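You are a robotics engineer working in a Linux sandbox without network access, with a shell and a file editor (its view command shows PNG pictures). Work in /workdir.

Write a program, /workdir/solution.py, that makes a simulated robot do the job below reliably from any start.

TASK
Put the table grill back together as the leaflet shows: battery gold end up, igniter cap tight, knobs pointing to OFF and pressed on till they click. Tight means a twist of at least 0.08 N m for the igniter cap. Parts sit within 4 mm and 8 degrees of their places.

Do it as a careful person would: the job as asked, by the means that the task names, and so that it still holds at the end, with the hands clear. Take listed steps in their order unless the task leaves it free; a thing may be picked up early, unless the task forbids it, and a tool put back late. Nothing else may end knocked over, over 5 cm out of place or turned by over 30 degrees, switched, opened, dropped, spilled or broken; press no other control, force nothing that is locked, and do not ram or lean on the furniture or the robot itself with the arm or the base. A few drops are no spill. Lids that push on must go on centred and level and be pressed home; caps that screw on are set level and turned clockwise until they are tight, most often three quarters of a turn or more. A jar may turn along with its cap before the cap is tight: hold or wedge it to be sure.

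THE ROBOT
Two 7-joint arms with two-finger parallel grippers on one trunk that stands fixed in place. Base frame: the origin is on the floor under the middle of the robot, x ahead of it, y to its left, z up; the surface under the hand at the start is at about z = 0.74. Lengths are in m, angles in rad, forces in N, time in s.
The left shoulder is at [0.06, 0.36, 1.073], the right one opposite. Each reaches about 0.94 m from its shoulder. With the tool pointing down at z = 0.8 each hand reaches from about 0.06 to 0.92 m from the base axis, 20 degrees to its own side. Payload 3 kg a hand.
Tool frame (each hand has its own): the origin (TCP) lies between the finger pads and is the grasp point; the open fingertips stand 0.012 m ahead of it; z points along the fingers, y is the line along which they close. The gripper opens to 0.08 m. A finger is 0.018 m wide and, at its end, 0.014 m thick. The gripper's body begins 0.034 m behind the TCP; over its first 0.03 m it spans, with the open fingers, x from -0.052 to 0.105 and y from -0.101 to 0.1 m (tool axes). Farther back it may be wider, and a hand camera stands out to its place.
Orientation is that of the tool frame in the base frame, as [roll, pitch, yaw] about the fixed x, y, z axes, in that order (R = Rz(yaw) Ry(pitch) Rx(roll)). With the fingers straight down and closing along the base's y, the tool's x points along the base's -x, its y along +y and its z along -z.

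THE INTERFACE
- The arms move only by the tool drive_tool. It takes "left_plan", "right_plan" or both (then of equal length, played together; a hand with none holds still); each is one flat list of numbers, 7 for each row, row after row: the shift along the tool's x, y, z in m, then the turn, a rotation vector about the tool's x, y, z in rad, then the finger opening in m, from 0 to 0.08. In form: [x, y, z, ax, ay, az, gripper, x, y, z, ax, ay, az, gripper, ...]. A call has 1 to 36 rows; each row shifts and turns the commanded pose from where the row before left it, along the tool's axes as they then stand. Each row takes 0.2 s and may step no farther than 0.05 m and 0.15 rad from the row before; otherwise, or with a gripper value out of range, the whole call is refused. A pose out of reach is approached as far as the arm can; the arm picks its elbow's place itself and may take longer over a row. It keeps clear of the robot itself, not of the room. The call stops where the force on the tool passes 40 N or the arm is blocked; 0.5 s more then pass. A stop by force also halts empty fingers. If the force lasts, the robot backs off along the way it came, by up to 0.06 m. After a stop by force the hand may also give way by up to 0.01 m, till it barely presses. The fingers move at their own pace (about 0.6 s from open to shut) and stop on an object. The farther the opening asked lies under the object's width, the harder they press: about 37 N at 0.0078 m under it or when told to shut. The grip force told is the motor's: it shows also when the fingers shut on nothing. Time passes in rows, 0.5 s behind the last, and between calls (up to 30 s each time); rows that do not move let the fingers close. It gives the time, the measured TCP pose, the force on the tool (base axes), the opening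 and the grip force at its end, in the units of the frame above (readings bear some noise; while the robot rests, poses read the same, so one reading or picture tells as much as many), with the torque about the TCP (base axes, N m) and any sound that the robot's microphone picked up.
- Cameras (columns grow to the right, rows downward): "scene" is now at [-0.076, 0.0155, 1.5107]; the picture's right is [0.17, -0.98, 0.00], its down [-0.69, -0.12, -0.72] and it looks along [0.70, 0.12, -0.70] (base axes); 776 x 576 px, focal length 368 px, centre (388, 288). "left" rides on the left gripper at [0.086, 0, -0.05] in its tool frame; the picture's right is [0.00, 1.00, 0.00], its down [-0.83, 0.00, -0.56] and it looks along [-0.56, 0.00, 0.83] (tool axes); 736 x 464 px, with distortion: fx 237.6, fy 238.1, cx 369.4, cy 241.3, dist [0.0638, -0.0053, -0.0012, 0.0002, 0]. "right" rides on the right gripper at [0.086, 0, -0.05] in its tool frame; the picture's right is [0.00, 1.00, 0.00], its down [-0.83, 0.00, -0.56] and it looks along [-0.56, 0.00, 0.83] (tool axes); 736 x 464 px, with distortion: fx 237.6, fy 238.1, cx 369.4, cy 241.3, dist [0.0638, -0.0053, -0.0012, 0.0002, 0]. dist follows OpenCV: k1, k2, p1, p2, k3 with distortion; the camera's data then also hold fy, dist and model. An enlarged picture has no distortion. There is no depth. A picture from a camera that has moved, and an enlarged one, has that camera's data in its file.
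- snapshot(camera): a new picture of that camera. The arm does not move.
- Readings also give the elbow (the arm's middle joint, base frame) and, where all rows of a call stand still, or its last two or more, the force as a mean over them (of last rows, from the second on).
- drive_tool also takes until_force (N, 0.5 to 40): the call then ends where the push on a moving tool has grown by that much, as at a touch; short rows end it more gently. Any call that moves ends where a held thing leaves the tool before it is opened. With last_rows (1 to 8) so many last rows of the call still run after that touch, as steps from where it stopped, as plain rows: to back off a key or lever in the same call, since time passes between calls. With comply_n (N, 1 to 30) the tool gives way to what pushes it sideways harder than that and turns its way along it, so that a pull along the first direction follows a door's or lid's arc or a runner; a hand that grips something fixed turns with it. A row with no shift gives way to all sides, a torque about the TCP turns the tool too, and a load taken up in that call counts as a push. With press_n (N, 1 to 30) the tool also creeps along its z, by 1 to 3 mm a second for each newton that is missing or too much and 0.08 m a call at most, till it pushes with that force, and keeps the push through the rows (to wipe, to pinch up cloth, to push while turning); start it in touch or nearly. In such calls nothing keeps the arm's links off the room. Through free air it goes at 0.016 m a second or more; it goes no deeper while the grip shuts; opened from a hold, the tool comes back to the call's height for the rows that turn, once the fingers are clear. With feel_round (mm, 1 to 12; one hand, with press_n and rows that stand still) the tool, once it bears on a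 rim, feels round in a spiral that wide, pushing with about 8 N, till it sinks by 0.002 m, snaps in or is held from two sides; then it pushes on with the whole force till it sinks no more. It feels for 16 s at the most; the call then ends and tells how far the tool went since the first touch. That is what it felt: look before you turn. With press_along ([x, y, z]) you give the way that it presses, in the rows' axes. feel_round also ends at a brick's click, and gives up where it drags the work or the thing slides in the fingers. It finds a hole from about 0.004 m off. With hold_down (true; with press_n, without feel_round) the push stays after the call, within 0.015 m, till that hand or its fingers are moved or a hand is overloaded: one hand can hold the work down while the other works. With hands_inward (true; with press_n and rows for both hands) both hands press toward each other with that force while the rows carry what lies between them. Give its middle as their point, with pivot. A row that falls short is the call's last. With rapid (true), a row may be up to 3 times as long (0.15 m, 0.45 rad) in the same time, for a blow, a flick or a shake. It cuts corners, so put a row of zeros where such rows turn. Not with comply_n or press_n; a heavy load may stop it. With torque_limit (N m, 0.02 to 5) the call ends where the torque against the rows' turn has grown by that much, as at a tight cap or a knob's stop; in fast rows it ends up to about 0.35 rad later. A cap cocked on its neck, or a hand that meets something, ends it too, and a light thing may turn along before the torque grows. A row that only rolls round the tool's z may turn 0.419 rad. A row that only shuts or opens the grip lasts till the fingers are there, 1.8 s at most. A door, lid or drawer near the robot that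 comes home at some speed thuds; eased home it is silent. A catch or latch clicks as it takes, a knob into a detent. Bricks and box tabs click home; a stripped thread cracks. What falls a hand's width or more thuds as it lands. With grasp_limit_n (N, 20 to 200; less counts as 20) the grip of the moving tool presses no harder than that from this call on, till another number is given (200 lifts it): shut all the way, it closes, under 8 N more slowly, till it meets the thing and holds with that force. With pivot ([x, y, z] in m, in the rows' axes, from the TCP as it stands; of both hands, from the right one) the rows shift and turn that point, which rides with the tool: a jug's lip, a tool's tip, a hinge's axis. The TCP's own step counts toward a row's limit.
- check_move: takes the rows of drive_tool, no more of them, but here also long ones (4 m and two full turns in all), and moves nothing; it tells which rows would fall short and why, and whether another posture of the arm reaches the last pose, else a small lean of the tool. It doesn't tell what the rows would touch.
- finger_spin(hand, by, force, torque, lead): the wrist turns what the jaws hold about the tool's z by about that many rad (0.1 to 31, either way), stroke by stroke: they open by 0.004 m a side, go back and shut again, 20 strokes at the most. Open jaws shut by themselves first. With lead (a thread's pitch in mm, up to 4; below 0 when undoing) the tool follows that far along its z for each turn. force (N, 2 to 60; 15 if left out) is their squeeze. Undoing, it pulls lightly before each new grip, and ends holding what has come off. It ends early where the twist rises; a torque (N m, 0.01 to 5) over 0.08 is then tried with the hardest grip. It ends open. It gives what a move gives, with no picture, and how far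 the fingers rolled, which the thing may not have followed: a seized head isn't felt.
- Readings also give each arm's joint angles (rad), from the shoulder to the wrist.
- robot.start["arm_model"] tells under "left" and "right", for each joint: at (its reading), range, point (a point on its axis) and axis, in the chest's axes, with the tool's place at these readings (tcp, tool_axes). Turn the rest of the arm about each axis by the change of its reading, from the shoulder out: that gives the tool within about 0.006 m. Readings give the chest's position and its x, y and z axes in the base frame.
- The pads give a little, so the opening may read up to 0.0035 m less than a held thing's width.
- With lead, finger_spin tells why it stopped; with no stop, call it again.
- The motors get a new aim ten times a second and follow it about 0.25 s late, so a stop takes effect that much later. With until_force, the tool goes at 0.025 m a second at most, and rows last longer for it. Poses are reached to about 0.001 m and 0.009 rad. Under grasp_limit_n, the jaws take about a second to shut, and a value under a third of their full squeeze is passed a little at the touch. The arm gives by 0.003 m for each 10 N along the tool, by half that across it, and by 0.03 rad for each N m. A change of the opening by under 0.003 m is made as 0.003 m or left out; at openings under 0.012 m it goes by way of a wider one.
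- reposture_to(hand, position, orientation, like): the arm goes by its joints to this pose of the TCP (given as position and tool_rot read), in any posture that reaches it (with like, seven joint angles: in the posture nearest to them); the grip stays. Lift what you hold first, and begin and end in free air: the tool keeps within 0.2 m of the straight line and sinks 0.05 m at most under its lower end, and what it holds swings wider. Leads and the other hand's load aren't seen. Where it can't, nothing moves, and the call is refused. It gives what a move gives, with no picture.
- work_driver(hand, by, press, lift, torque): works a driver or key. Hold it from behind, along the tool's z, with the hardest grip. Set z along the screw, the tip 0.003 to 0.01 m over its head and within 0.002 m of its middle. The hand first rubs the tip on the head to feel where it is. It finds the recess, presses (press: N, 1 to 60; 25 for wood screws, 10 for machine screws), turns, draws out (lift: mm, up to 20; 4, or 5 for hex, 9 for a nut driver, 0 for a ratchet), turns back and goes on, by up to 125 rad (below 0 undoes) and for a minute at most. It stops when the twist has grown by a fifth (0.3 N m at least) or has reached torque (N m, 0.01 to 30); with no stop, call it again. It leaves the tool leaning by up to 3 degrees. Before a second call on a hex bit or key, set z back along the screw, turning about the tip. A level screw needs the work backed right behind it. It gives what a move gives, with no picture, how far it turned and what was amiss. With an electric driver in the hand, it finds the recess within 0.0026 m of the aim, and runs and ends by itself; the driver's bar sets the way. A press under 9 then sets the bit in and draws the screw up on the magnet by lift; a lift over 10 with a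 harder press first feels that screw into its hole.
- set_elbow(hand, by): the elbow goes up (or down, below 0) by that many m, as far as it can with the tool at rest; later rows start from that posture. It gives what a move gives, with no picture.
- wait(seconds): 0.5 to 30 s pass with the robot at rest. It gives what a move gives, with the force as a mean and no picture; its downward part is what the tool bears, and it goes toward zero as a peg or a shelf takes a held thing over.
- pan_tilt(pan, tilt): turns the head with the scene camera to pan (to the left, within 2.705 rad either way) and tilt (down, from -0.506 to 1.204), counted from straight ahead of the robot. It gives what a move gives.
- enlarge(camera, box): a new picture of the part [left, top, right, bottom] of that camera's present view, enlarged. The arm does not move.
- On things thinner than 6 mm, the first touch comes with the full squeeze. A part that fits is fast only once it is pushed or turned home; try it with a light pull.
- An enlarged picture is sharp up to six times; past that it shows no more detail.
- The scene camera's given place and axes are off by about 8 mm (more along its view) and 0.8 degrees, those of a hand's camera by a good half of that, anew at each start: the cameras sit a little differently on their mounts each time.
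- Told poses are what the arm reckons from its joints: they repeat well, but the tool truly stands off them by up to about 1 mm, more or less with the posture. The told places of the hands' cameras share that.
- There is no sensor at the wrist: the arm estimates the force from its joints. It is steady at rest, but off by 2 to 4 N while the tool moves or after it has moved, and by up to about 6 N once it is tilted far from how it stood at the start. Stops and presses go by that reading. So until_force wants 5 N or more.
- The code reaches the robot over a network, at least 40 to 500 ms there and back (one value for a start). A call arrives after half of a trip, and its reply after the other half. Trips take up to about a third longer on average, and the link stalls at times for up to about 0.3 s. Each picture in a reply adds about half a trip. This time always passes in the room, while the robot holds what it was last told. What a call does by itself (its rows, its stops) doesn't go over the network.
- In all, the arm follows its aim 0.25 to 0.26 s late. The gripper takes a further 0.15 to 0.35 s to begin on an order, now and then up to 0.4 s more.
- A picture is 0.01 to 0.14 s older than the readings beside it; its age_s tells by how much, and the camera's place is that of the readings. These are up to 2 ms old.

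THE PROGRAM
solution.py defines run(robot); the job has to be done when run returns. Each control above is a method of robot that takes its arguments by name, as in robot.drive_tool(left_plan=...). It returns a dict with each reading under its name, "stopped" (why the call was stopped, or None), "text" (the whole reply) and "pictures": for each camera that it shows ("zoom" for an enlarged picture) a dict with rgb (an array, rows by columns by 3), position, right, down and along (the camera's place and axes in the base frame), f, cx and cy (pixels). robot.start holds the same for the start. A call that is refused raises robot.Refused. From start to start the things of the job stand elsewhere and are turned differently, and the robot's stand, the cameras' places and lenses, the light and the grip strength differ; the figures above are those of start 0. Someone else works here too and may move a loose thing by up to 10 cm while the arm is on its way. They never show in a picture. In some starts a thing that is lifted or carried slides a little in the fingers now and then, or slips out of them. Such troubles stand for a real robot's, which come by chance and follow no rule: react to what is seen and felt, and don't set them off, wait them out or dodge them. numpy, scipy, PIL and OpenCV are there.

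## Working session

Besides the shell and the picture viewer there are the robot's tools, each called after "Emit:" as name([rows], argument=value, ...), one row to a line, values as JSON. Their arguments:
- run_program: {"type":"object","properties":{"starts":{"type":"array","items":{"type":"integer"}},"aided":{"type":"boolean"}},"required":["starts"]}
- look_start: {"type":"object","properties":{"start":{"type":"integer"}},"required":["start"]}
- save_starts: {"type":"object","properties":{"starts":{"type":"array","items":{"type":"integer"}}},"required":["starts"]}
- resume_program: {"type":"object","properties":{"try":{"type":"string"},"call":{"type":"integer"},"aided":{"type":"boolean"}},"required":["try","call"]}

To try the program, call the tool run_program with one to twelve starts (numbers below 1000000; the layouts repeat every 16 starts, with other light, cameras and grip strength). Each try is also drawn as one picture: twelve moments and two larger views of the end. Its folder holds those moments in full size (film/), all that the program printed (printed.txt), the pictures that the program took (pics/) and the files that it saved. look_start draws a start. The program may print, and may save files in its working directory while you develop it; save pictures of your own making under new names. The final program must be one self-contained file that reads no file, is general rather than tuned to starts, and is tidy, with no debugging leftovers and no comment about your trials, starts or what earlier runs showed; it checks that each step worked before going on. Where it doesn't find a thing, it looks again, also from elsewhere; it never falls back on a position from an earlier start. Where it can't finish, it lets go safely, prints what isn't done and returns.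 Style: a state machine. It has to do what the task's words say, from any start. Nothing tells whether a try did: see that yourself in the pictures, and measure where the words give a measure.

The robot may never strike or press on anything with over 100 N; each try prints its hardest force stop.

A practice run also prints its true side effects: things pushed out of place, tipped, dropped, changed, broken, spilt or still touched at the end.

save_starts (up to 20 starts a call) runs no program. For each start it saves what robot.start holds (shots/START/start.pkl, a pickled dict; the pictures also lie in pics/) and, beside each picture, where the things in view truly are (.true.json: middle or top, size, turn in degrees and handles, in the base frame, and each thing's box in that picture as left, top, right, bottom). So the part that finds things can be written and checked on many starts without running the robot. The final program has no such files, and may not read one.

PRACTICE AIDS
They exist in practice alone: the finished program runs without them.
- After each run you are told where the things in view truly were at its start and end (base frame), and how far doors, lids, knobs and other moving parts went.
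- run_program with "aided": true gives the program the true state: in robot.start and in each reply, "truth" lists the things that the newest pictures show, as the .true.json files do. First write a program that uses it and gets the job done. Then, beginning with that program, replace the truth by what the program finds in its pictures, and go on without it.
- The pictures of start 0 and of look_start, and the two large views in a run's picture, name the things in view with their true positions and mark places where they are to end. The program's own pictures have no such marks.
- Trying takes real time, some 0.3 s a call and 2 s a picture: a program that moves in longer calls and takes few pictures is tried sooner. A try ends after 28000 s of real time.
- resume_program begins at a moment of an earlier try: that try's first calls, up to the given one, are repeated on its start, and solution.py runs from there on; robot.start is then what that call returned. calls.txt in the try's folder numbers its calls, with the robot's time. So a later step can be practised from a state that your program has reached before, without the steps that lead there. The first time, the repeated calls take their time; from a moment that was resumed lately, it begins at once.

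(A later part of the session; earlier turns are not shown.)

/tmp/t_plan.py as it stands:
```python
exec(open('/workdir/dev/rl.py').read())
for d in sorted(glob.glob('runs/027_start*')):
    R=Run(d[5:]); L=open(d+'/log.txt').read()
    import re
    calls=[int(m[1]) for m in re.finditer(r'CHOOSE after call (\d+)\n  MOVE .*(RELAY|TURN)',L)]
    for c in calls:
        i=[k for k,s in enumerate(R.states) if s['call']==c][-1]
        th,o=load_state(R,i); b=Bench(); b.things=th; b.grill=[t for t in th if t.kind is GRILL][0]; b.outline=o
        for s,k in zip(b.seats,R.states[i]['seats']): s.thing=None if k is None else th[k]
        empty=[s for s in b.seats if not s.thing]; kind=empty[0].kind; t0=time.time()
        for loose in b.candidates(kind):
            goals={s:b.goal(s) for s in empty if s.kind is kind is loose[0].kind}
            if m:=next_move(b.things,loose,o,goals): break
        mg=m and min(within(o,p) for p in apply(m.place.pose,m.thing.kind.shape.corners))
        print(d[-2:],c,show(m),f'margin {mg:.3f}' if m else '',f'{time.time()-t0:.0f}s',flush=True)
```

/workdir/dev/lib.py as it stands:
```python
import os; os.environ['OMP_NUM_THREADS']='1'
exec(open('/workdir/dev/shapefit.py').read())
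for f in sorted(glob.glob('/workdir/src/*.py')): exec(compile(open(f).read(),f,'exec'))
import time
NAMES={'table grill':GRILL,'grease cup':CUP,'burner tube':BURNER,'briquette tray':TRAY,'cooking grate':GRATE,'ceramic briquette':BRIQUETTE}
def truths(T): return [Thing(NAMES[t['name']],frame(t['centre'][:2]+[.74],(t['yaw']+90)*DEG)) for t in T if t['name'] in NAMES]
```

```bash
cd /workdir && cat src/40_planner.py
```

```text
# ---------------------------------------------------------------- reach and room

SIDES = {"left": 1, "right": -1}
UPPER_ARM, FOREARM, FOREARM_CRANK = 0.327, 0.393, 0.212
FULL_REACH = 0.712  # from the shoulder to the wrist, just short of a straight arm
STEEPEST = 0.55  # the cosine of the most that the fingers lean
HAND_EYE = (0.086, 0, -0.05)  # where the camera rides, in the tool's axes
MARGINS = (2, 4, 7, 12, 25)  # mm of room to the side
CRAMPED = np.array([2.5, 1.0, 0.4, 0.1, 0.0])  # what it costs to have no more than that
ELBOW_ROOM = 0.2  # what lies this near to a part may be in its way
OVER_GRILL = TABLE_Z + 0.105  # clear of it, wherever someone may have pushed it
FARTHEST = 0.885  # from a shoulder to a seat, on the level
DETOUR = 3.0  # what it costs to lay a part down on the way
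BEDS = {GRATE: 7 * MM, TRAY: 11 * MM}  # how high a part lies that has fallen on one of these


def shoulder(hand):
    return np.array([0.06, 0.36 * SIDES[hand], 1.073])


def wrist(hand, tools):
    along = tools[:, :3, 2]
    line = tools[:, :3, 3] - 0.207 * along - shoulder(hand)
    return shoulder(hand) + line - 0.088 * unit(line - along * (line * along).sum(1, keepdims=True))


def stretch(hand, tools):
    return np.linalg.norm(wrist(hand, tools) - shoulder(hand), axis=1)


def headings(hand, tools):
    """Which way the arm points, and how far the hand is turned against it, within the last joint's range."""
    line = tools[:, :3, 3] - shoulder(hand)
    bearing = np.arctan2(line[:, 1], line[:, 0]) - SIDES[hand] * math.pi / 4
    return bearing, wrap(np.arctan2(-tools[:, 0, 1], tools[:, 1, 1]) - bearing)


def wrist_bend(hand, tools):
    """The sine of the angle by which the fingers point below the line of the forearm, with the elbow up."""
    line, length, along = wrist(hand, tools) - shoulder(hand), stretch(hand, tools), tools[:, :3, 2]
    fold = np.arccos(np.minimum((length ** 2 + FOREARM ** 2 - UPPER_ARM ** 2) / (2 * FOREARM * length), 1))
    slope = np.arcsin(line[:, 2] / length) - fold - FOREARM_CRANK
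    return (along * unit(line * [1, 1, 0])).sum(1) * np.sin(slope) - along[:, 2] * np.cos(slope)


def reach_cost(hand, tools):
    """How awkward each pose, and the way straight up from it, is for the arm; infinite where it cannot get."""
    length = np.maximum(stretch(hand, tools), stretch(hand, frame([0, 0, 0.07]) @ tools))
    turn, bend = np.abs(headings(hand, tools)[1]), wrist_bend(hand, tools)
    cost = (np.maximum(length - 0.67, 0) / 0.04) ** 2 + 0.05 * turn + 3 * np.maximum(turn - 2.4, 0)
    cost += 6 * np.maximum(0.1 - bend, 0)
    return np.where((length < FULL_REACH) & (turn < 2.74) & (bend > -0.33), cost, np.inf)


class Relief:
    """How high things stand at each millimetre of the table, widened by each of the MARGINS."""

    CORNER, SIZE = np.array([0.3, -0.8]), np.array([1000, 1800])

    def __init__(self, things):
        heights = np.full(self.SIZE.prod(), TABLE_Z, np.float32)
        for thing in things:
            points, normals, _ = thing.kind.shape.surface(2 * MM)
            points = apply(thing.pose, points[normals @ thing.pose[2, :3] > 0.02])
            np.maximum.at(heights, self.cells(points), np.float32(points[:, 2]))
        layers = [heights.reshape(self.SIZE)]
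        for more in np.diff((0,) + MARGINS):
            layers.append(cv2.dilate(layers[-1], np.uint8(np.hypot(*np.ogrid[-more:more + 1, -more:more + 1])
                                                          < more + 0.3)))
        self.heights = cv2.merge(layers[1:]).reshape(-1, len(MARGINS))

    def cells(self, points):
        x, y = (np.clip((points[..., k] - self.CORNER[k]) / MM, 0, self.SIZE[k] - 1).astype(int) for k in (0, 1))
        return x * self.SIZE[1] + y

    def overlap(self, points):
        """How far each set of points would have to rise to be clear, for each margin."""
        return (self.heights[self.cells(points)] - np.float32(points[..., 2:])).max(-2)

    def rise(self, hull, poses):
        """The same for a body at poses that differ only by shifts and by turns about the vertical."""
        points = hull[0][hull[1] @ poses[0, 2, :3] < -0.02]
        return self.overlap(points @ poses[:, :3, :3].transpose(0, 2, 1) + poses[:, None, :3, 3])

    def hand_rise(self, hand, tools, opening):
        under = np.vstack([circle(radius, -75, count=24) for radius in (20, 45, 70, 95, 120)]) * MM
        return np.maximum(self.rise(hand_hull(round(opening / MM)), tools),
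                          self.overlap(wrist(hand, tools)[:, None] + under)[:, 3:4])


def route(hand, start, end, opening, relief, load=None):
    """Poses that lead up, across and down, clear of everything. load is a held shape and its pose in the tool."""
    def numbers(pose):
        _, roll, lean = Rotation.from_matrix(pose[:3, :3] @ FINGERS_DOWN).as_euler("ZXY")
        return np.r_[pose[:3, 3], sum(headings(hand, pose[None]))[0], roll, -lean]

    a, b = numbers(start), numbers(end)
    count = 2 + int(max(np.linalg.norm((b - a)[:3]) / 0.04, np.abs(b - a)[3:].sum() / 0.14))
    for _ in range(3):
        rows = np.linspace(a, b, count)
        if abs(b[3] - a[3]) > 1 and np.abs(rows[:, 5]).max() > 0.6:  # swinging round at a lean would flip the wrist
            rows[:, 5] *= 1 - np.sin(np.linspace(0, math.pi, count))
        tools = np.array([tool_pose(row[:3], *row[3:]) for row in rows])
        inward = unit((shoulder(hand) - wrist(hand, tools)) * [1, 1, 0])
        tools[:, :3, 3] += inward * np.maximum(stretch(hand, tools) - FULL_REACH, 0)[:, None]
        cruise = OVER_GRILL + 0.02
        for tool in tools[:, None]:
            rise = relief.hand_rise(hand, tool, opening)[0, -1]
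            if load:
                rise = max(rise, relief.rise(load[0].surface(6 * MM), tool @ load[1])[0, -1])
            cruise = max(cruise, tool[0, 2, 3] + rise + 0.018)
        if cruise < min(a[2], b[2]) + 2 * MM:
            break
        a[2], b[2] = max(a[2], cruise), max(b[2], cruise)
    return [tools[0], *tools, tools[-1], end]


def vantage(relief, point, eyes, favourite):
    """A hand and its pose for a steep look at a point, from another side than the eyes have seen it; or None."""
    height, options = max(point[2] + 0.1, TABLE_Z + 0.17), []
    for heading, lean, slant, more in itertools.product(np.arange(24) * 15 * DEG, (0, 0.2, 0.4), (0.2, 0.4), (0, 0.05)):
        tool = tool_pose([0, 0, height + more], heading, lean=lean)
        eye, ahead = apply(tool, HAND_EYE), np.array([math.cos(heading), math.sin(heading), 0])
        tool = shifted(tool, *(point - eye - ahead * (eye - point)[2] * math.tan(lean + slant))[:2])
        cost = 2 * lean + slant + 20 * more + sum(3 * max(unit((point - old)[:2]) @ ahead[:2], 0) for old in eyes)
        options += [(cost + reach_cost(hand, tool[None])[0] + (hand != favourite), hand, tool) for hand in SIDES]
    for cost, hand, tool in sorted(options, key=lambda option: option[0]):
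        if np.isfinite(cost) and relief.hand_rise(hand, tool[None], 0.04)[0, -1] < -0.02:
            return hand, tool
    return None


# ---------------------------------------------------------------- choosing hands and grips

@dataclass
class Stand:
    """A way for a hand to hold a part that lies at a pose, raised as far as the hand needs."""
    cost: float
    pose: np.ndarray
    rise: float = 0.0
    seat: Seat = None  # if the part is fitted there
    raked: Thing = None  # if the part is a grate that draws this thing along from there,
    pull: np.ndarray = None  # by so much
    turned: Thing = None  # what a tumbled part becomes when it is let go there


@dataclass
class Move:
    thing: Thing
    hand: str
    grip: Grip
    pick: Stand
    place: Stand

    @property
    def cost(self):
        return self.grip.cost + self.pick.cost + self.place.cost


def without(things, *left_out):
    return [thing for thing in things if thing not in left_out]


def on_table(thing):
    return corners_of(thing)[:, 2].min() < TABLE_Z + 0.015


def propped(thing):
    return thing.pose[2, 3] > TABLE_Z + 5 * MM or tilt_of(thing.pose) > 0.03


def overlies(thing, things):
    """Whether a part reaches across one of some things, so that it must lie on it."""
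    points = apply(thing.pose, thing.kind.shape.surface(6 * MM)[0])
    return any(((apply(inv(other.pose), points) - other.kind.shape.middle) ** 2
                < ((other.kind.shape.high - other.kind.shape.low) / 2) ** 2)[:, :2].all(1).mean() > 0.05
               for other in without(things, thing) if other.kind.shape.high[2] < 0.035)


def bears(bed, thing):
    return BEDS.get(bed.kind, 1) < BEDS.get(thing.kind, 1) and bool(thing.kind.grips) and overlies(thing, [bed])


def movable(thing):
    return bool(thing.kind.grips) and thing.kind is not BATTERY and on_table(thing) and thing.tries < 3


def release_opening(grip):
    return max(grip.width + (4 if grip.width > 45 * MM else 6) * MM, 13 * MM)


def rate(relief, hand, grip, poses, opening, drop=0.0):
    """The cost of holding a part at each of the poses, and how far over it the hand has to stop."""
    tools = poses @ grip.pose
    cost, rise = reach_cost(hand, tools), np.zeros(len(poses))
    near = np.flatnonzero(np.isfinite(cost))
    if len(near):
        rises = np.maximum(relief.hand_rise(hand, tools[near], opening), 0)
        costs = np.where(rises <= drop, CRAMPED + rises / (12 * MM), np.inf)
        cost[near] += costs.min(1)
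        rise[near] = rises[np.arange(len(near)), costs.argmin(1)]
    return cost, rise


def easiest(relief, choice, poses):
    """For each of the poses, the least cost of taking a part from there by a choice of grips."""
    return np.min([grip.cost + rate(relief, hand, grip, poses, grip.opening)[0]
                   for hand, grip in itertools.product(SIDES, choice)], axis=0)


def stands(relief, kind, pose, choice, drop=0.0, seat=None):
    """The best Stand for each hand and grip (of a choice) that can take a part from a pose, or seat it there."""
    poses, found = np.array(kind.likes(pose)), {}
    for hand, grip in itertools.product(SIDES, choice):
        if pose[2, :3] @ grip.pose[:3, 2] < (-0.999 if seat and kind is CAP else -STEEPEST):
            cost, rise = rate(relief, hand, grip, poses, release_opening(grip) if seat else grip.opening, drop)
            best = cost.argmin()
            if np.isfinite(cost[best]):
                found[hand, grip] = Stand(cost[best], poses[best], rise[best], seat)
    return found


def spare_depth(thing):
    """By how much the fingers may stay short of their proper depth on a part that lies on or in something."""
    return min(thing.kind.drop, 6 * MM) * propped(thing)


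def cheapest(options):
    return min((stand.cost + grip.cost for (_, grip), stand in options.items()), default=np.inf)


def shortlist(options):
    """The cheapest few of each family of grips."""
    families = {}
    for hand, grip in sorted(options, key=lambda key: key[1].cost + options[key].cost):
        family = hand, *np.rint(grip.pose[:3, 1]), round(2 * grip.pose[2, 0])
        families.setdefault(family, (hand, grip))
    return list(families.values())[:6]


@functools.cache
def sole(kind, spacing):
    """Points all over the oblong that a part takes up on the table."""
    low, high = kind.shape.low / MM, kind.shape.high / MM
    return box(low[0], high[0], low[1], high[1], 1, 2).surface(spacing)


def free_poses(relief, outline, kind):
    """Poses on the table with room all round, and not too near its edge."""
    yaws = np.arange(24 // min(kind.turns, 2)) * math.pi / 12
    low, high = np.maximum(outline.min(0), Relief.CORNER), np.minimum(outline.max(0), [0.95, 1.0])
    places = [place for place in itertools.product(*map(np.arange, low, high, (0.015, 0.02)))
              if within(outline, place) > 0.055 + 0.5 * kind.shape.high[:2].max()]
    poses = np.tile([frame([0, 0, TABLE_Z], yaw) for yaw in yaws], (len(places), 1, 1))
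    poses[:, :2, 3] = np.repeat(places, len(yaws), axis=0)
    return poses[relief.rise(sole(kind, 20 * MM), poses)[:, 3] < 0]


def spot_cost(outline, thing, poses):
    """What it costs to take a part to each of the poses: the way there, and the risk near the table's edge."""
    margins = np.array([within(outline, pose[:3, 3]) for pose in poses]) - 0.5 * thing.kind.shape.high[:2].max()
    return 2 * np.linalg.norm((poses - thing.pose)[:, :3, 3], axis=1) + 5 * np.maximum(1 - margins / 0.18, 0) ** 2


def relay_move(relief, outline, thing, picks, places, shunned=()):
    """A move to a spot on the table from which the part can be taken as the places need. Returns it and its cost."""
    if not picks or not places:
        return None, np.inf
    kind, both = thing.kind, (picks, places)
    poses = free_poses(relief, outline, kind)
    for spot in shunned:
        poses = poses[np.linalg.norm((poses - spot)[:, :3, 3], axis=1) > 1.2 * ELBOW_ROOM]
    flips = [frame(yaw=yaw) for yaw in (0, math.pi)[:kind.turns]]
    keys = [list(itertools.product(shortlist(options), flips)) for options in both]

    def costs(how):
        return [np.array([options[hand, grip].cost + grip.cost + how(hand, grip, poses @ flip)
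                          for (hand, grip), flip in some]) for options, some in zip(both, keys)]

    rough = sum(cost.min(0) for cost in costs(lambda hand, grip, poses: reach_cost(hand, poses @ grip.pose)))
    rough += spot_cost(outline, thing, poses)
    order = np.argsort(rough)[:np.isfinite(rough).sum()]
    candidates, best = poses, (None, np.inf)
    for batch in np.array_split(order, len(order) // 200 + 1):
        if not len(batch) or rough[batch[0]] > best[1] - 0.5:
            break
        poses = candidates[batch]
        down, up = costs(lambda hand, grip, poses: rate(relief, hand, grip, poses, grip.opening)[0])
        total = down.min(0) + up.min(0) + spot_cost(outline, thing, poses)
        spot_number = total.argmin()
        if total[spot_number] < best[1]:
            key, flip = keys[0][down[:, spot_number].argmin()]
            best = Move(thing, *key, picks[key], Stand(0.0, poses[spot_number] @ flip)), total[spot_number]
    return best


def ways_out(relief, outline, thing):
    """Straight tracks along the table to where a part can be gripped, the best for each bearing, with their costs."""
    kind, lengths, found = thing.kind, np.arange(18) * 0.012, []
    easy = sorted(kind.grips, key=lambda grip: grip.cost)[:16]
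    for bearing in np.arange(36) * 10 * DEG:
        poses = np.array([shifted(thing.pose, length * math.cos(bearing), length * math.sin(bearing))
                          for length in lengths])
        clear = relief.rise(sole(kind, 5 * MM), poses) < 0
        free = [number == 0 or clear[number, min(number // 2, 2)] and within(outline, pose[:3, 3]) > 0.06
                for number, pose in enumerate(poses)]
        poses = poses[:(free + [False]).index(False)]
        after = np.min([easiest(relief, easy, poses @ flip) for flip in kind.likes(np.eye(4))], axis=0)
        costs = after[1:] + after[:-1] + 3 * lengths[1:len(poses)]
        if np.isfinite(costs).any():
            found.append((costs.min(), poses[:costs.argmin() + 2]))
    return sorted(found, key=lambda way: way[0])


def touches(relief, thing):
    """The best ways, as hands and grips, to set shut fingertips into a part, or both their pads onto its top."""
    found = []
    for hand, top in itertools.product(SIDES, thing.kind.tops):
        recessed = (top[2] + 2) * MM < thing.kind.shape.high[2]
        top, costs = apply(thing.pose, np.array(top) * MM), {}
        bearing = math.atan2(*(top - shoulder(hand))[1::-1])
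        for roll, lean, spin in itertools.product(range(-36, 37, 12), range(0, 37, 6), range(0, 360, 15)):
            tilt = math.hypot(roll, lean)
            tips = tool_pose(top + [0, 0, 11 * MM * math.sin(tilt * DEG)], bearing, roll * DEG, lean * DEG)
            tool = tips @ frame([0, 0, -TIP], spin * DEG)
            if recessed or abs(tool[2, 1]) < 0.18:
                touch = Grip(inv(thing.pose) @ tool, 0.0, 0.0, tilt / 10)
                costs[touch] = touch.cost + rate(relief, hand, touch, thing.pose[None], 0)[0][0]
        found += [(hand, touch) for touch in sorted(costs, key=costs.get)[:40] if np.isfinite(costs[touch])]
    return found


def slide_move(relief, thing, ways):
    """A slide along one of the ways, under the shut fingertips."""
    moves = []
    for (cost, track), (hand, touch) in itertools.product(ways[:8], touches(relief, thing)):
        lever, ahead = touch.pose[:3, 3] * [1, 1, 0], unit(apply(inv(track[0]), track[-1, :3, 3]))
        swerve = (1.2 * np.linalg.norm(lever) - lever @ ahead) / 0.02
        moves.append(Move(thing, hand, touch, Stand(rate(relief, hand, touch, track, 0)[0].max(), track[0]),
                          Stand(cost + swerve, track[-1])))
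    return min((move for move in moves if np.isfinite(move.cost)), key=lambda move: move.cost, default=None)


def strokes(thing, cost, track, slope):
    """Strokes along a track for a grate that slopes down to its end +x, which dips in behind the part."""
    pull, points = (track[-1] - track[0])[:3, 3], corners_of(thing) - [*thing.pose[:2, 3], TABLE_Z]
    back, height = -unit(pull), min(13 * MM, 0.55 * points[:, 2].max())
    behind = (points @ back + np.maximum((points[:, 2] - height - 3 * MM) / math.tan(slope), 7 * MM)).max() + 7 * MM
    edge = frame([*thing.pose[:2, 3] + behind * back[:2], TABLE_Z + height], math.atan2(back[1], back[0]), slope)
    return [Stand(cost + abs(aside) / 70, edge @ frame([-GRATE_SHAPE.high[0], aside * MM, 0]),
                  raked=thing, pull=pull - 0.01 * back) for aside in range(-28, 29, 7)]


def rake_stands(relief, thing, ways):
    """The best stroke for each hand and grip with which a grate can draw a part along one of the ways."""
    found, shares = {}, np.linspace(0, 1, 6)
    for slope in (20 * DEG, 27 * DEG, 34 * DEG):
        plans = [stroke for cost, track in ways for stroke in strokes(thing, cost, track, slope)]
        poses = np.array([[shifted(plan.pose, *share * plan.pull) for share in shares] for plan in plans])
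        room = np.array([np.where(relief.rise(GRATE_SHAPE.surface(6 * MM), path).max(0) < 0, CRAMPED, np.inf).min()
                         + plan.cost for plan, path in zip(plans, poses)])
        clear = np.flatnonzero(np.isfinite(room))
        for hand, grip in itertools.product(SIDES, RAKE_GRIPS if len(clear) else ()):
            flip = frame(yaw=math.pi * (grip.pose[0, 2] < 0))
            costs = rate(relief, hand, grip, poses[clear].reshape(-1, 4, 4) @ flip, grip.width)[0]
            costs = room[clear] + costs.reshape(len(clear), -1).max(1)
            if costs.min() < (found[hand, grip].cost if (hand, grip) in found else np.inf):
                plan = plans[clear[costs.argmin()]]
                found[hand, grip] = replace(plan, cost=costs.min(), pose=plan.pose @ flip)
    return found


def tipping_grips(kind):
    """The grips by which a tumbled part can be turned, on a bare table."""
    return [grip for grip in kind.grips
            if all(tool[2, 2] < -STEEPEST and apply(tool, hand_hull(round(grip.opening / MM))[0])[:, 2].min() > 0
                   for tool in (grip.pose, kind.tipping @ grip.pose))]


def turning_stands(relief, outline, thing):
    """For each hand and grip, the best spot to set a tumbled part down, turned onto its next side."""
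    kind, found = thing.kind, {}
    spots = np.random.default_rng(0).permutation(free_poses(relief, outline, kind.then))[:1000]
    onward = tipping_grips(kind.then) if kind.then.then else sorted(kind.then.grips, key=lambda grip: grip.cost)[:4]
    after = easiest(relief, onward, spots) + spot_cost(outline, thing, spots)
    for hand, grip in itertools.product(SIDES, tipping_grips(kind)):
        costs = after + rate(relief, hand, grip, spots @ kind.tipping, grip.opening)[0]
        if np.isfinite(costs).any():
            spot = spots[costs.argmin()]
            found[hand, grip] = Stand(costs.min(), spot @ kind.tipping, turned=Thing(kind.then, spot))
    return found


def make_room(things, kept, spots, outline):
    """A move that takes the part nearest to some spots (poses) away from them. The kept parts stay."""
    def nearness(other):
        return min(np.linalg.norm((other.pose - spot)[:3, 3]) for spot in spots)

    for other in sorted(filter(movable, without(things, *kept)), key=nearness):
        if nearness(other) < ELBOW_ROOM:
            relief = Relief(without(things, other))
            picks = stands(relief, other.kind, other.pose, other.kind.grips)
            if move := relay_move(relief, outline, other, picks, picks, spots)[0]:
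                return move
    return None


def bring(things, loose, outline, places):
    """A move that takes one of some loose parts, all alike, to its place, or else makes that possible."""
    if not loose or not places:
        return None
    kind, reliefs = loose[0].kind, {thing: Relief(without(things, thing)) for thing in loose}
    choice = list(dict.fromkeys(kind.grips + [grip for _, grip in places]))
    picks = {thing: stands(reliefs[thing], kind, thing.pose, choice, spare_depth(thing))
             or stands(reliefs[thing], kind, thing.pose, kind.makeshifts, spare_depth(thing)) for thing in loose}
    direct = min((Move(thing, *key, pick, places[key]) for thing in loose for key, pick in picks[thing].items()
                  if key in places), key=lambda move: move.cost, default=None)
    if direct and direct.cost < cheapest(places) + DETOUR:
        return direct
    at_hand = sorted(filter(picks.get, loose), key=lambda thing: cheapest(picks[thing]))
    for thing in at_hand:
        relay, cost = relay_move(reliefs[thing], outline, thing, picks[thing], places)
        if direct or relay:
            return direct if direct and direct.cost < cost + DETOUR / 2 else relay
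    for thing in at_hand:
        wish = relay_move(Relief(without(things, *filter(movable, things))), outline, thing, picks[thing], places)[0]
        if move := wish and make_room(things, [thing], [wish.place.pose], outline):
            return move
    for thing in sorted(filter(on_table, without(loose, *at_hand)), key=lambda thing: thing.pose[0, 3]):
        ways = ways_out(reliefs[thing], outline, thing)
        rakes = [other for other in things if other.kind is GRATE and kind is not GRATE and on_table(other)
                 and not any(bears(other, load) for load in things)]
        if move := ways and (slide_move(reliefs[thing], thing, ways)
                             or bring(things, rakes, outline, rake_stands(reliefs[thing], thing, ways))):
            return move
    return None


def next_move(things, loose, outline, goals):
    """A move that brings a loose part nearer to the hardest of the seats (goals maps them to poses), or rights it."""
    kind, relief = loose[0].kind, Relief(without(things, *loose))
    options = [stands(relief, kind, goal, kind.grips, kind.drop, seat) for seat, goal in goals.items()]
    places = (turning_stands(relief, outline, *loose) if kind.then else
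              max(filter(None, options), key=cheapest, default=None))
    return places and (bring(things, loose, outline, places)
                       or make_room(things, loose, [thing.pose for thing in loose], outline))
```

```bash
cd /workdir && cat dev/t_sim.py; cat dev/t_plan.py | head -40; cat dev/rl.py | head -60; cat dev/t_sur.py | head -40
```

```text
"""t_sim.py PART OF [cuponly]: plan whole jobs with ideal moves"""
exec(open('/workdir/dev/rl.py').read())
seen={}
for d in sorted(glob.glob('runs/0[12]*_start*'),reverse=True):
    n=int(d.split('start')[1])%16
    if n in seen or not os.path.exists(d+'/dev.pkl'): continue
    try: R=Run(d[5:])
    except Exception: continue
    if R.states and R.states[0]['call']<70 and len(R.states[0]['things'])==22: seen[n]=R
for n in sorted(seen)[int(sys.argv[1])::int(sys.argv[2])]:
    th,o=load_state(seen[n],0); b=Bench(); b.things=th; b.grill=th[0]; b.outline=o; out=[]; t0=time.time()
    for step in range(60):
        empty=[s for s in b.seats if not s.thing]
        if not empty or ('cuponly' in sys.argv and empty[0].kind is not CUP): break
        kind=empty[0].kind
        for loose in b.candidates(kind):
            goals={s:b.goal(s) for s in empty if s.kind is kind is loose[0].kind}
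            if m:=next_move(b.things,loose,o,goals): break
        if not m: out.append('STUCK '+kind.name); break
        m.thing.tries+=1; nm=m.thing.kind.name.split()[-1][:3]
        if m.place.raked: m.place.raked.pose=shifted(m.place.raked.pose,*m.place.pull); out.append('rake'); continue
        dist=apart(m.thing.pose,m.place.pose)[0]
        m.thing.pose=m.place.pose
        if m.place.seat:
            m.place.seat.thing=m.thing
            if m.pick.cost>3: out.append(f'[{nm} c{m.pick.cost:.1f}]')
        else: out.append(f"{nm}{'~' if not m.grip.width else ''}:{100*within(o,m.place.pose[:3,3]):.0f}"+(f'(far{100*dist:.0f})' if dist>0.3 else ''))
    print(n,step,' '.join(out),f'{time.time()-t0:.0f}s',flush=True)
exec(open('/workdir/dev/lib.py').read())
K={k.name:k for k in(GRILL,LEAFLET,HOLDER,CUP,BURNER,TRAY,BRIQUETTE,GRATE,BATTERY,CAP,KNOB)}
def show(m):
    def d(p):
        T=p@m.grip.pose; h,r,l=Rotation.from_matrix(T[:3,:3]@FINGERS_DOWN).as_euler('ZXY',degrees=True); return f'({T[0,3]:.2f},{T[1,3]:.2f} h{h:.0f} l{-l:.0f})'
    s=f"{m.thing.kind.name[:5]} {m.hand[0]} w{m.grip.width*1e3:.0f} {d(m.pick.pose)}c{m.pick.cost:.1f}"
    return s+(f" RAKE {m.place.raked.kind.name[:5]} {d(m.place.pose)}c{m.place.cost:.1f} slope {tilt_of(m.place.pose)/DEG:.0f} pull {(m.place.pull[:2]*1e3).round()}" if m.place.raked else f"->{d(m.place.pose)}c{m.place.cost:.1f} {'' if m.place.seat else 'RELAY'}")
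def plan(out,things,say=print):
    G=things[0]; seats=leaflet_seats(); bad=0
    def goal(s): return (s.within.thing if s.within else G).pose@s.pose
    for it in range(45):
        todo=[s for s in seats if not s.thing]
        if not todo: break
        kind=todo[0].kind; loose=[t for t in things if t.kind is kind and not any(s.thing is t for s in seats)]; t1=time.time()
        m=next_move(things,loose,out,{s:goal(s) for s in todo if s.kind is kind})
        if not m: print('  NO MOVE',kind.name,[(t.pose[:2,3].round(3),round(yaw_of(t.pose)/DEG),apply(inv(G.pose),t.pose[:3,3]).round(3)) for t in loose]); bad+=1; pickle.dump((out,[(t.kind.name,t.pose) for t in things],things.index(loose[0])),open(f'/tmp/nomove{k}.pkl','wb')); todo[0].thing=loose[0]; loose[0].pose=goal(todo[0]); continue
        if m.cost>6 or m.grip not in m.thing.kind.grips or m.thing.kind is not kind: say('  ',show(m),round(time.time()-t1),'s')
        if m.place.raked: m.place.raked.pose=shifted(m.place.raked.pose,*(m.place.pull-.01*unit(m.place.pull)))
        else: m.thing.pose=m.place.pose
        if m.place.seat: m.place.seat.thing=m.thing
    return it,bad
if sys.argv[0].endswith('t_plan.py'):
  for k in sys.argv[1:]:
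    out,W=pickle.load(open(f'data/w{k}.pkl','rb')); t0=time.time(); print('== start',k)
    print('  moves,bad',plan(out,[Thing(K[n],p) for n,p in W]),'time',round(time.time()-t0))
exec(open('/workdir/dev/lib.py').read())
KINDS={NAME(k):k for k in ALL}
def SH(n): return KINDS[n].shape if n in KINDS else hand_shape(n)
class Run:
    def __init__(s,name):
        s.d=glob.glob(f'/workdir/runs/{name}')[0]; s.name=s.d.split('/')[-1]; x=pickle.load(open(s.d+'/dev.pkl','rb')); s.fits=x['fits']; s.states=x['states']; s.pics=sorted(glob.glob(s.d+'/pics/*zoom.png'),key=lambda f:int(f.split('/')[-1].split('_')[0]))
    def view(s,n,mount=np.eye(4)): return load(s.pics[n-1],mount)
    def case(s,i):
        f=s.fits[i]; vs=[]
        for n,m,bl in f.get('views') or [(f['pic'],f['mount'],[])]:
            vs.append(s.view(n,m)); vs[-1].blockers=[(SH(a),b) for a,b in bl]
        return vs,SH(f['shape']),f,[(SH(a),b) for a,b in f['blockers']]
    def refit(s,i,**k):
        v,sh,f,bl=s.case(i); f={**f,**k}; return fit(v,sh,f['guess'],f['spans'],f['slack'],bl,f['pivot'])
    def draw(s,i,pose=None,crop=True):
        v,sh,f,bl=s.case(i); return overlay(v[-1],sh,f['pose'] if pose is None else pose,bl,crop=crop,gain=1.2)
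def load_state(R,i):
    s=R.states[i]; return [Thing(KINDS[k],p) for k,p in s['things']],s['outline']
def gs(g):
    h, r, l = Rotation.from_matrix(g.pose[:3, :3] @ FINGERS_DOWN).as_euler("ZXY", degrees=True); return f"h{h:.0f} l{-l:.0f} x{g.pose[0,3]*1e3:.0f} o{g.opening*1e3:.0f} c{g.cost:.1f}"
def show(m):
    if not m: return str(m)
    def d(st):
        T = st.pose @ m.grip.pose; h, r, l = Rotation.from_matrix(T[:3, :3] @ FINGERS_DOWN).as_euler("ZXY", degrees=True); return f"({T[0,3]:.3f},{T[1,3]:.3f} h{h:.0f} c{st.cost:.1f})"
    return f"{NAME(m.thing.kind)} {m.hand[0]} {gs(m.grip)} {d(m.pick)}->{d(m.place)} {'SEAT' if m.place.seat else 'RAKE' if m.place.raked else 'TURN' if m.place.turned else 'RELAY'}"
"""replays the first survey of runs"""
exec(open('/workdir/dev/rl.py').read())
import re
from multiprocessing import Pool
def one(d):
    R=Run(d[5:]); L=open(R.d+'/log.txt').read(); st=R.states[0]
    m=re.search(r'SURVEY after call.*?fit\d+ pic(\d+)',L,re.S); ref=[Thing(KINDS[n],p) for n,p in st['things']]
    b=Bench(); b.grill=ref[0]; b.things=[t for t in ref if t.kind in(GRILL,LEAFLET)]; LOG.clear()
    o=table_outline(R.view(int(m[1])+1,st['mounts']['scene']))
    for n in range(int(m[1])+2,st['pic']+1): b.things+=spot(Chart(R.view(n,st['mounts']['scene']),o),b.missing(),b.things)
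    odd=[(t.kind.name,t.pose[:2,3].round(3).tolist()) for t in b.things if min([apart(l,r.pose)[0]+.03*apart(l,r.pose)[1] for r in ref if r.kind is t.kind for l in t.kind.likes(t.pose)],default=1)>.008]
    return d[5:].replace('_start',':')+' '+' '.join(map(str,[*[t.log[1:4] for t in b.things if t.kind is BATTERY],*['MISS '+k.name for k in b.missing()],*odd]))
with Pool(2) as p: print(' | '.join(p.map(one,[d for g in sys.argv[1:] for d in sorted(glob.glob('runs/'+g))])))
```

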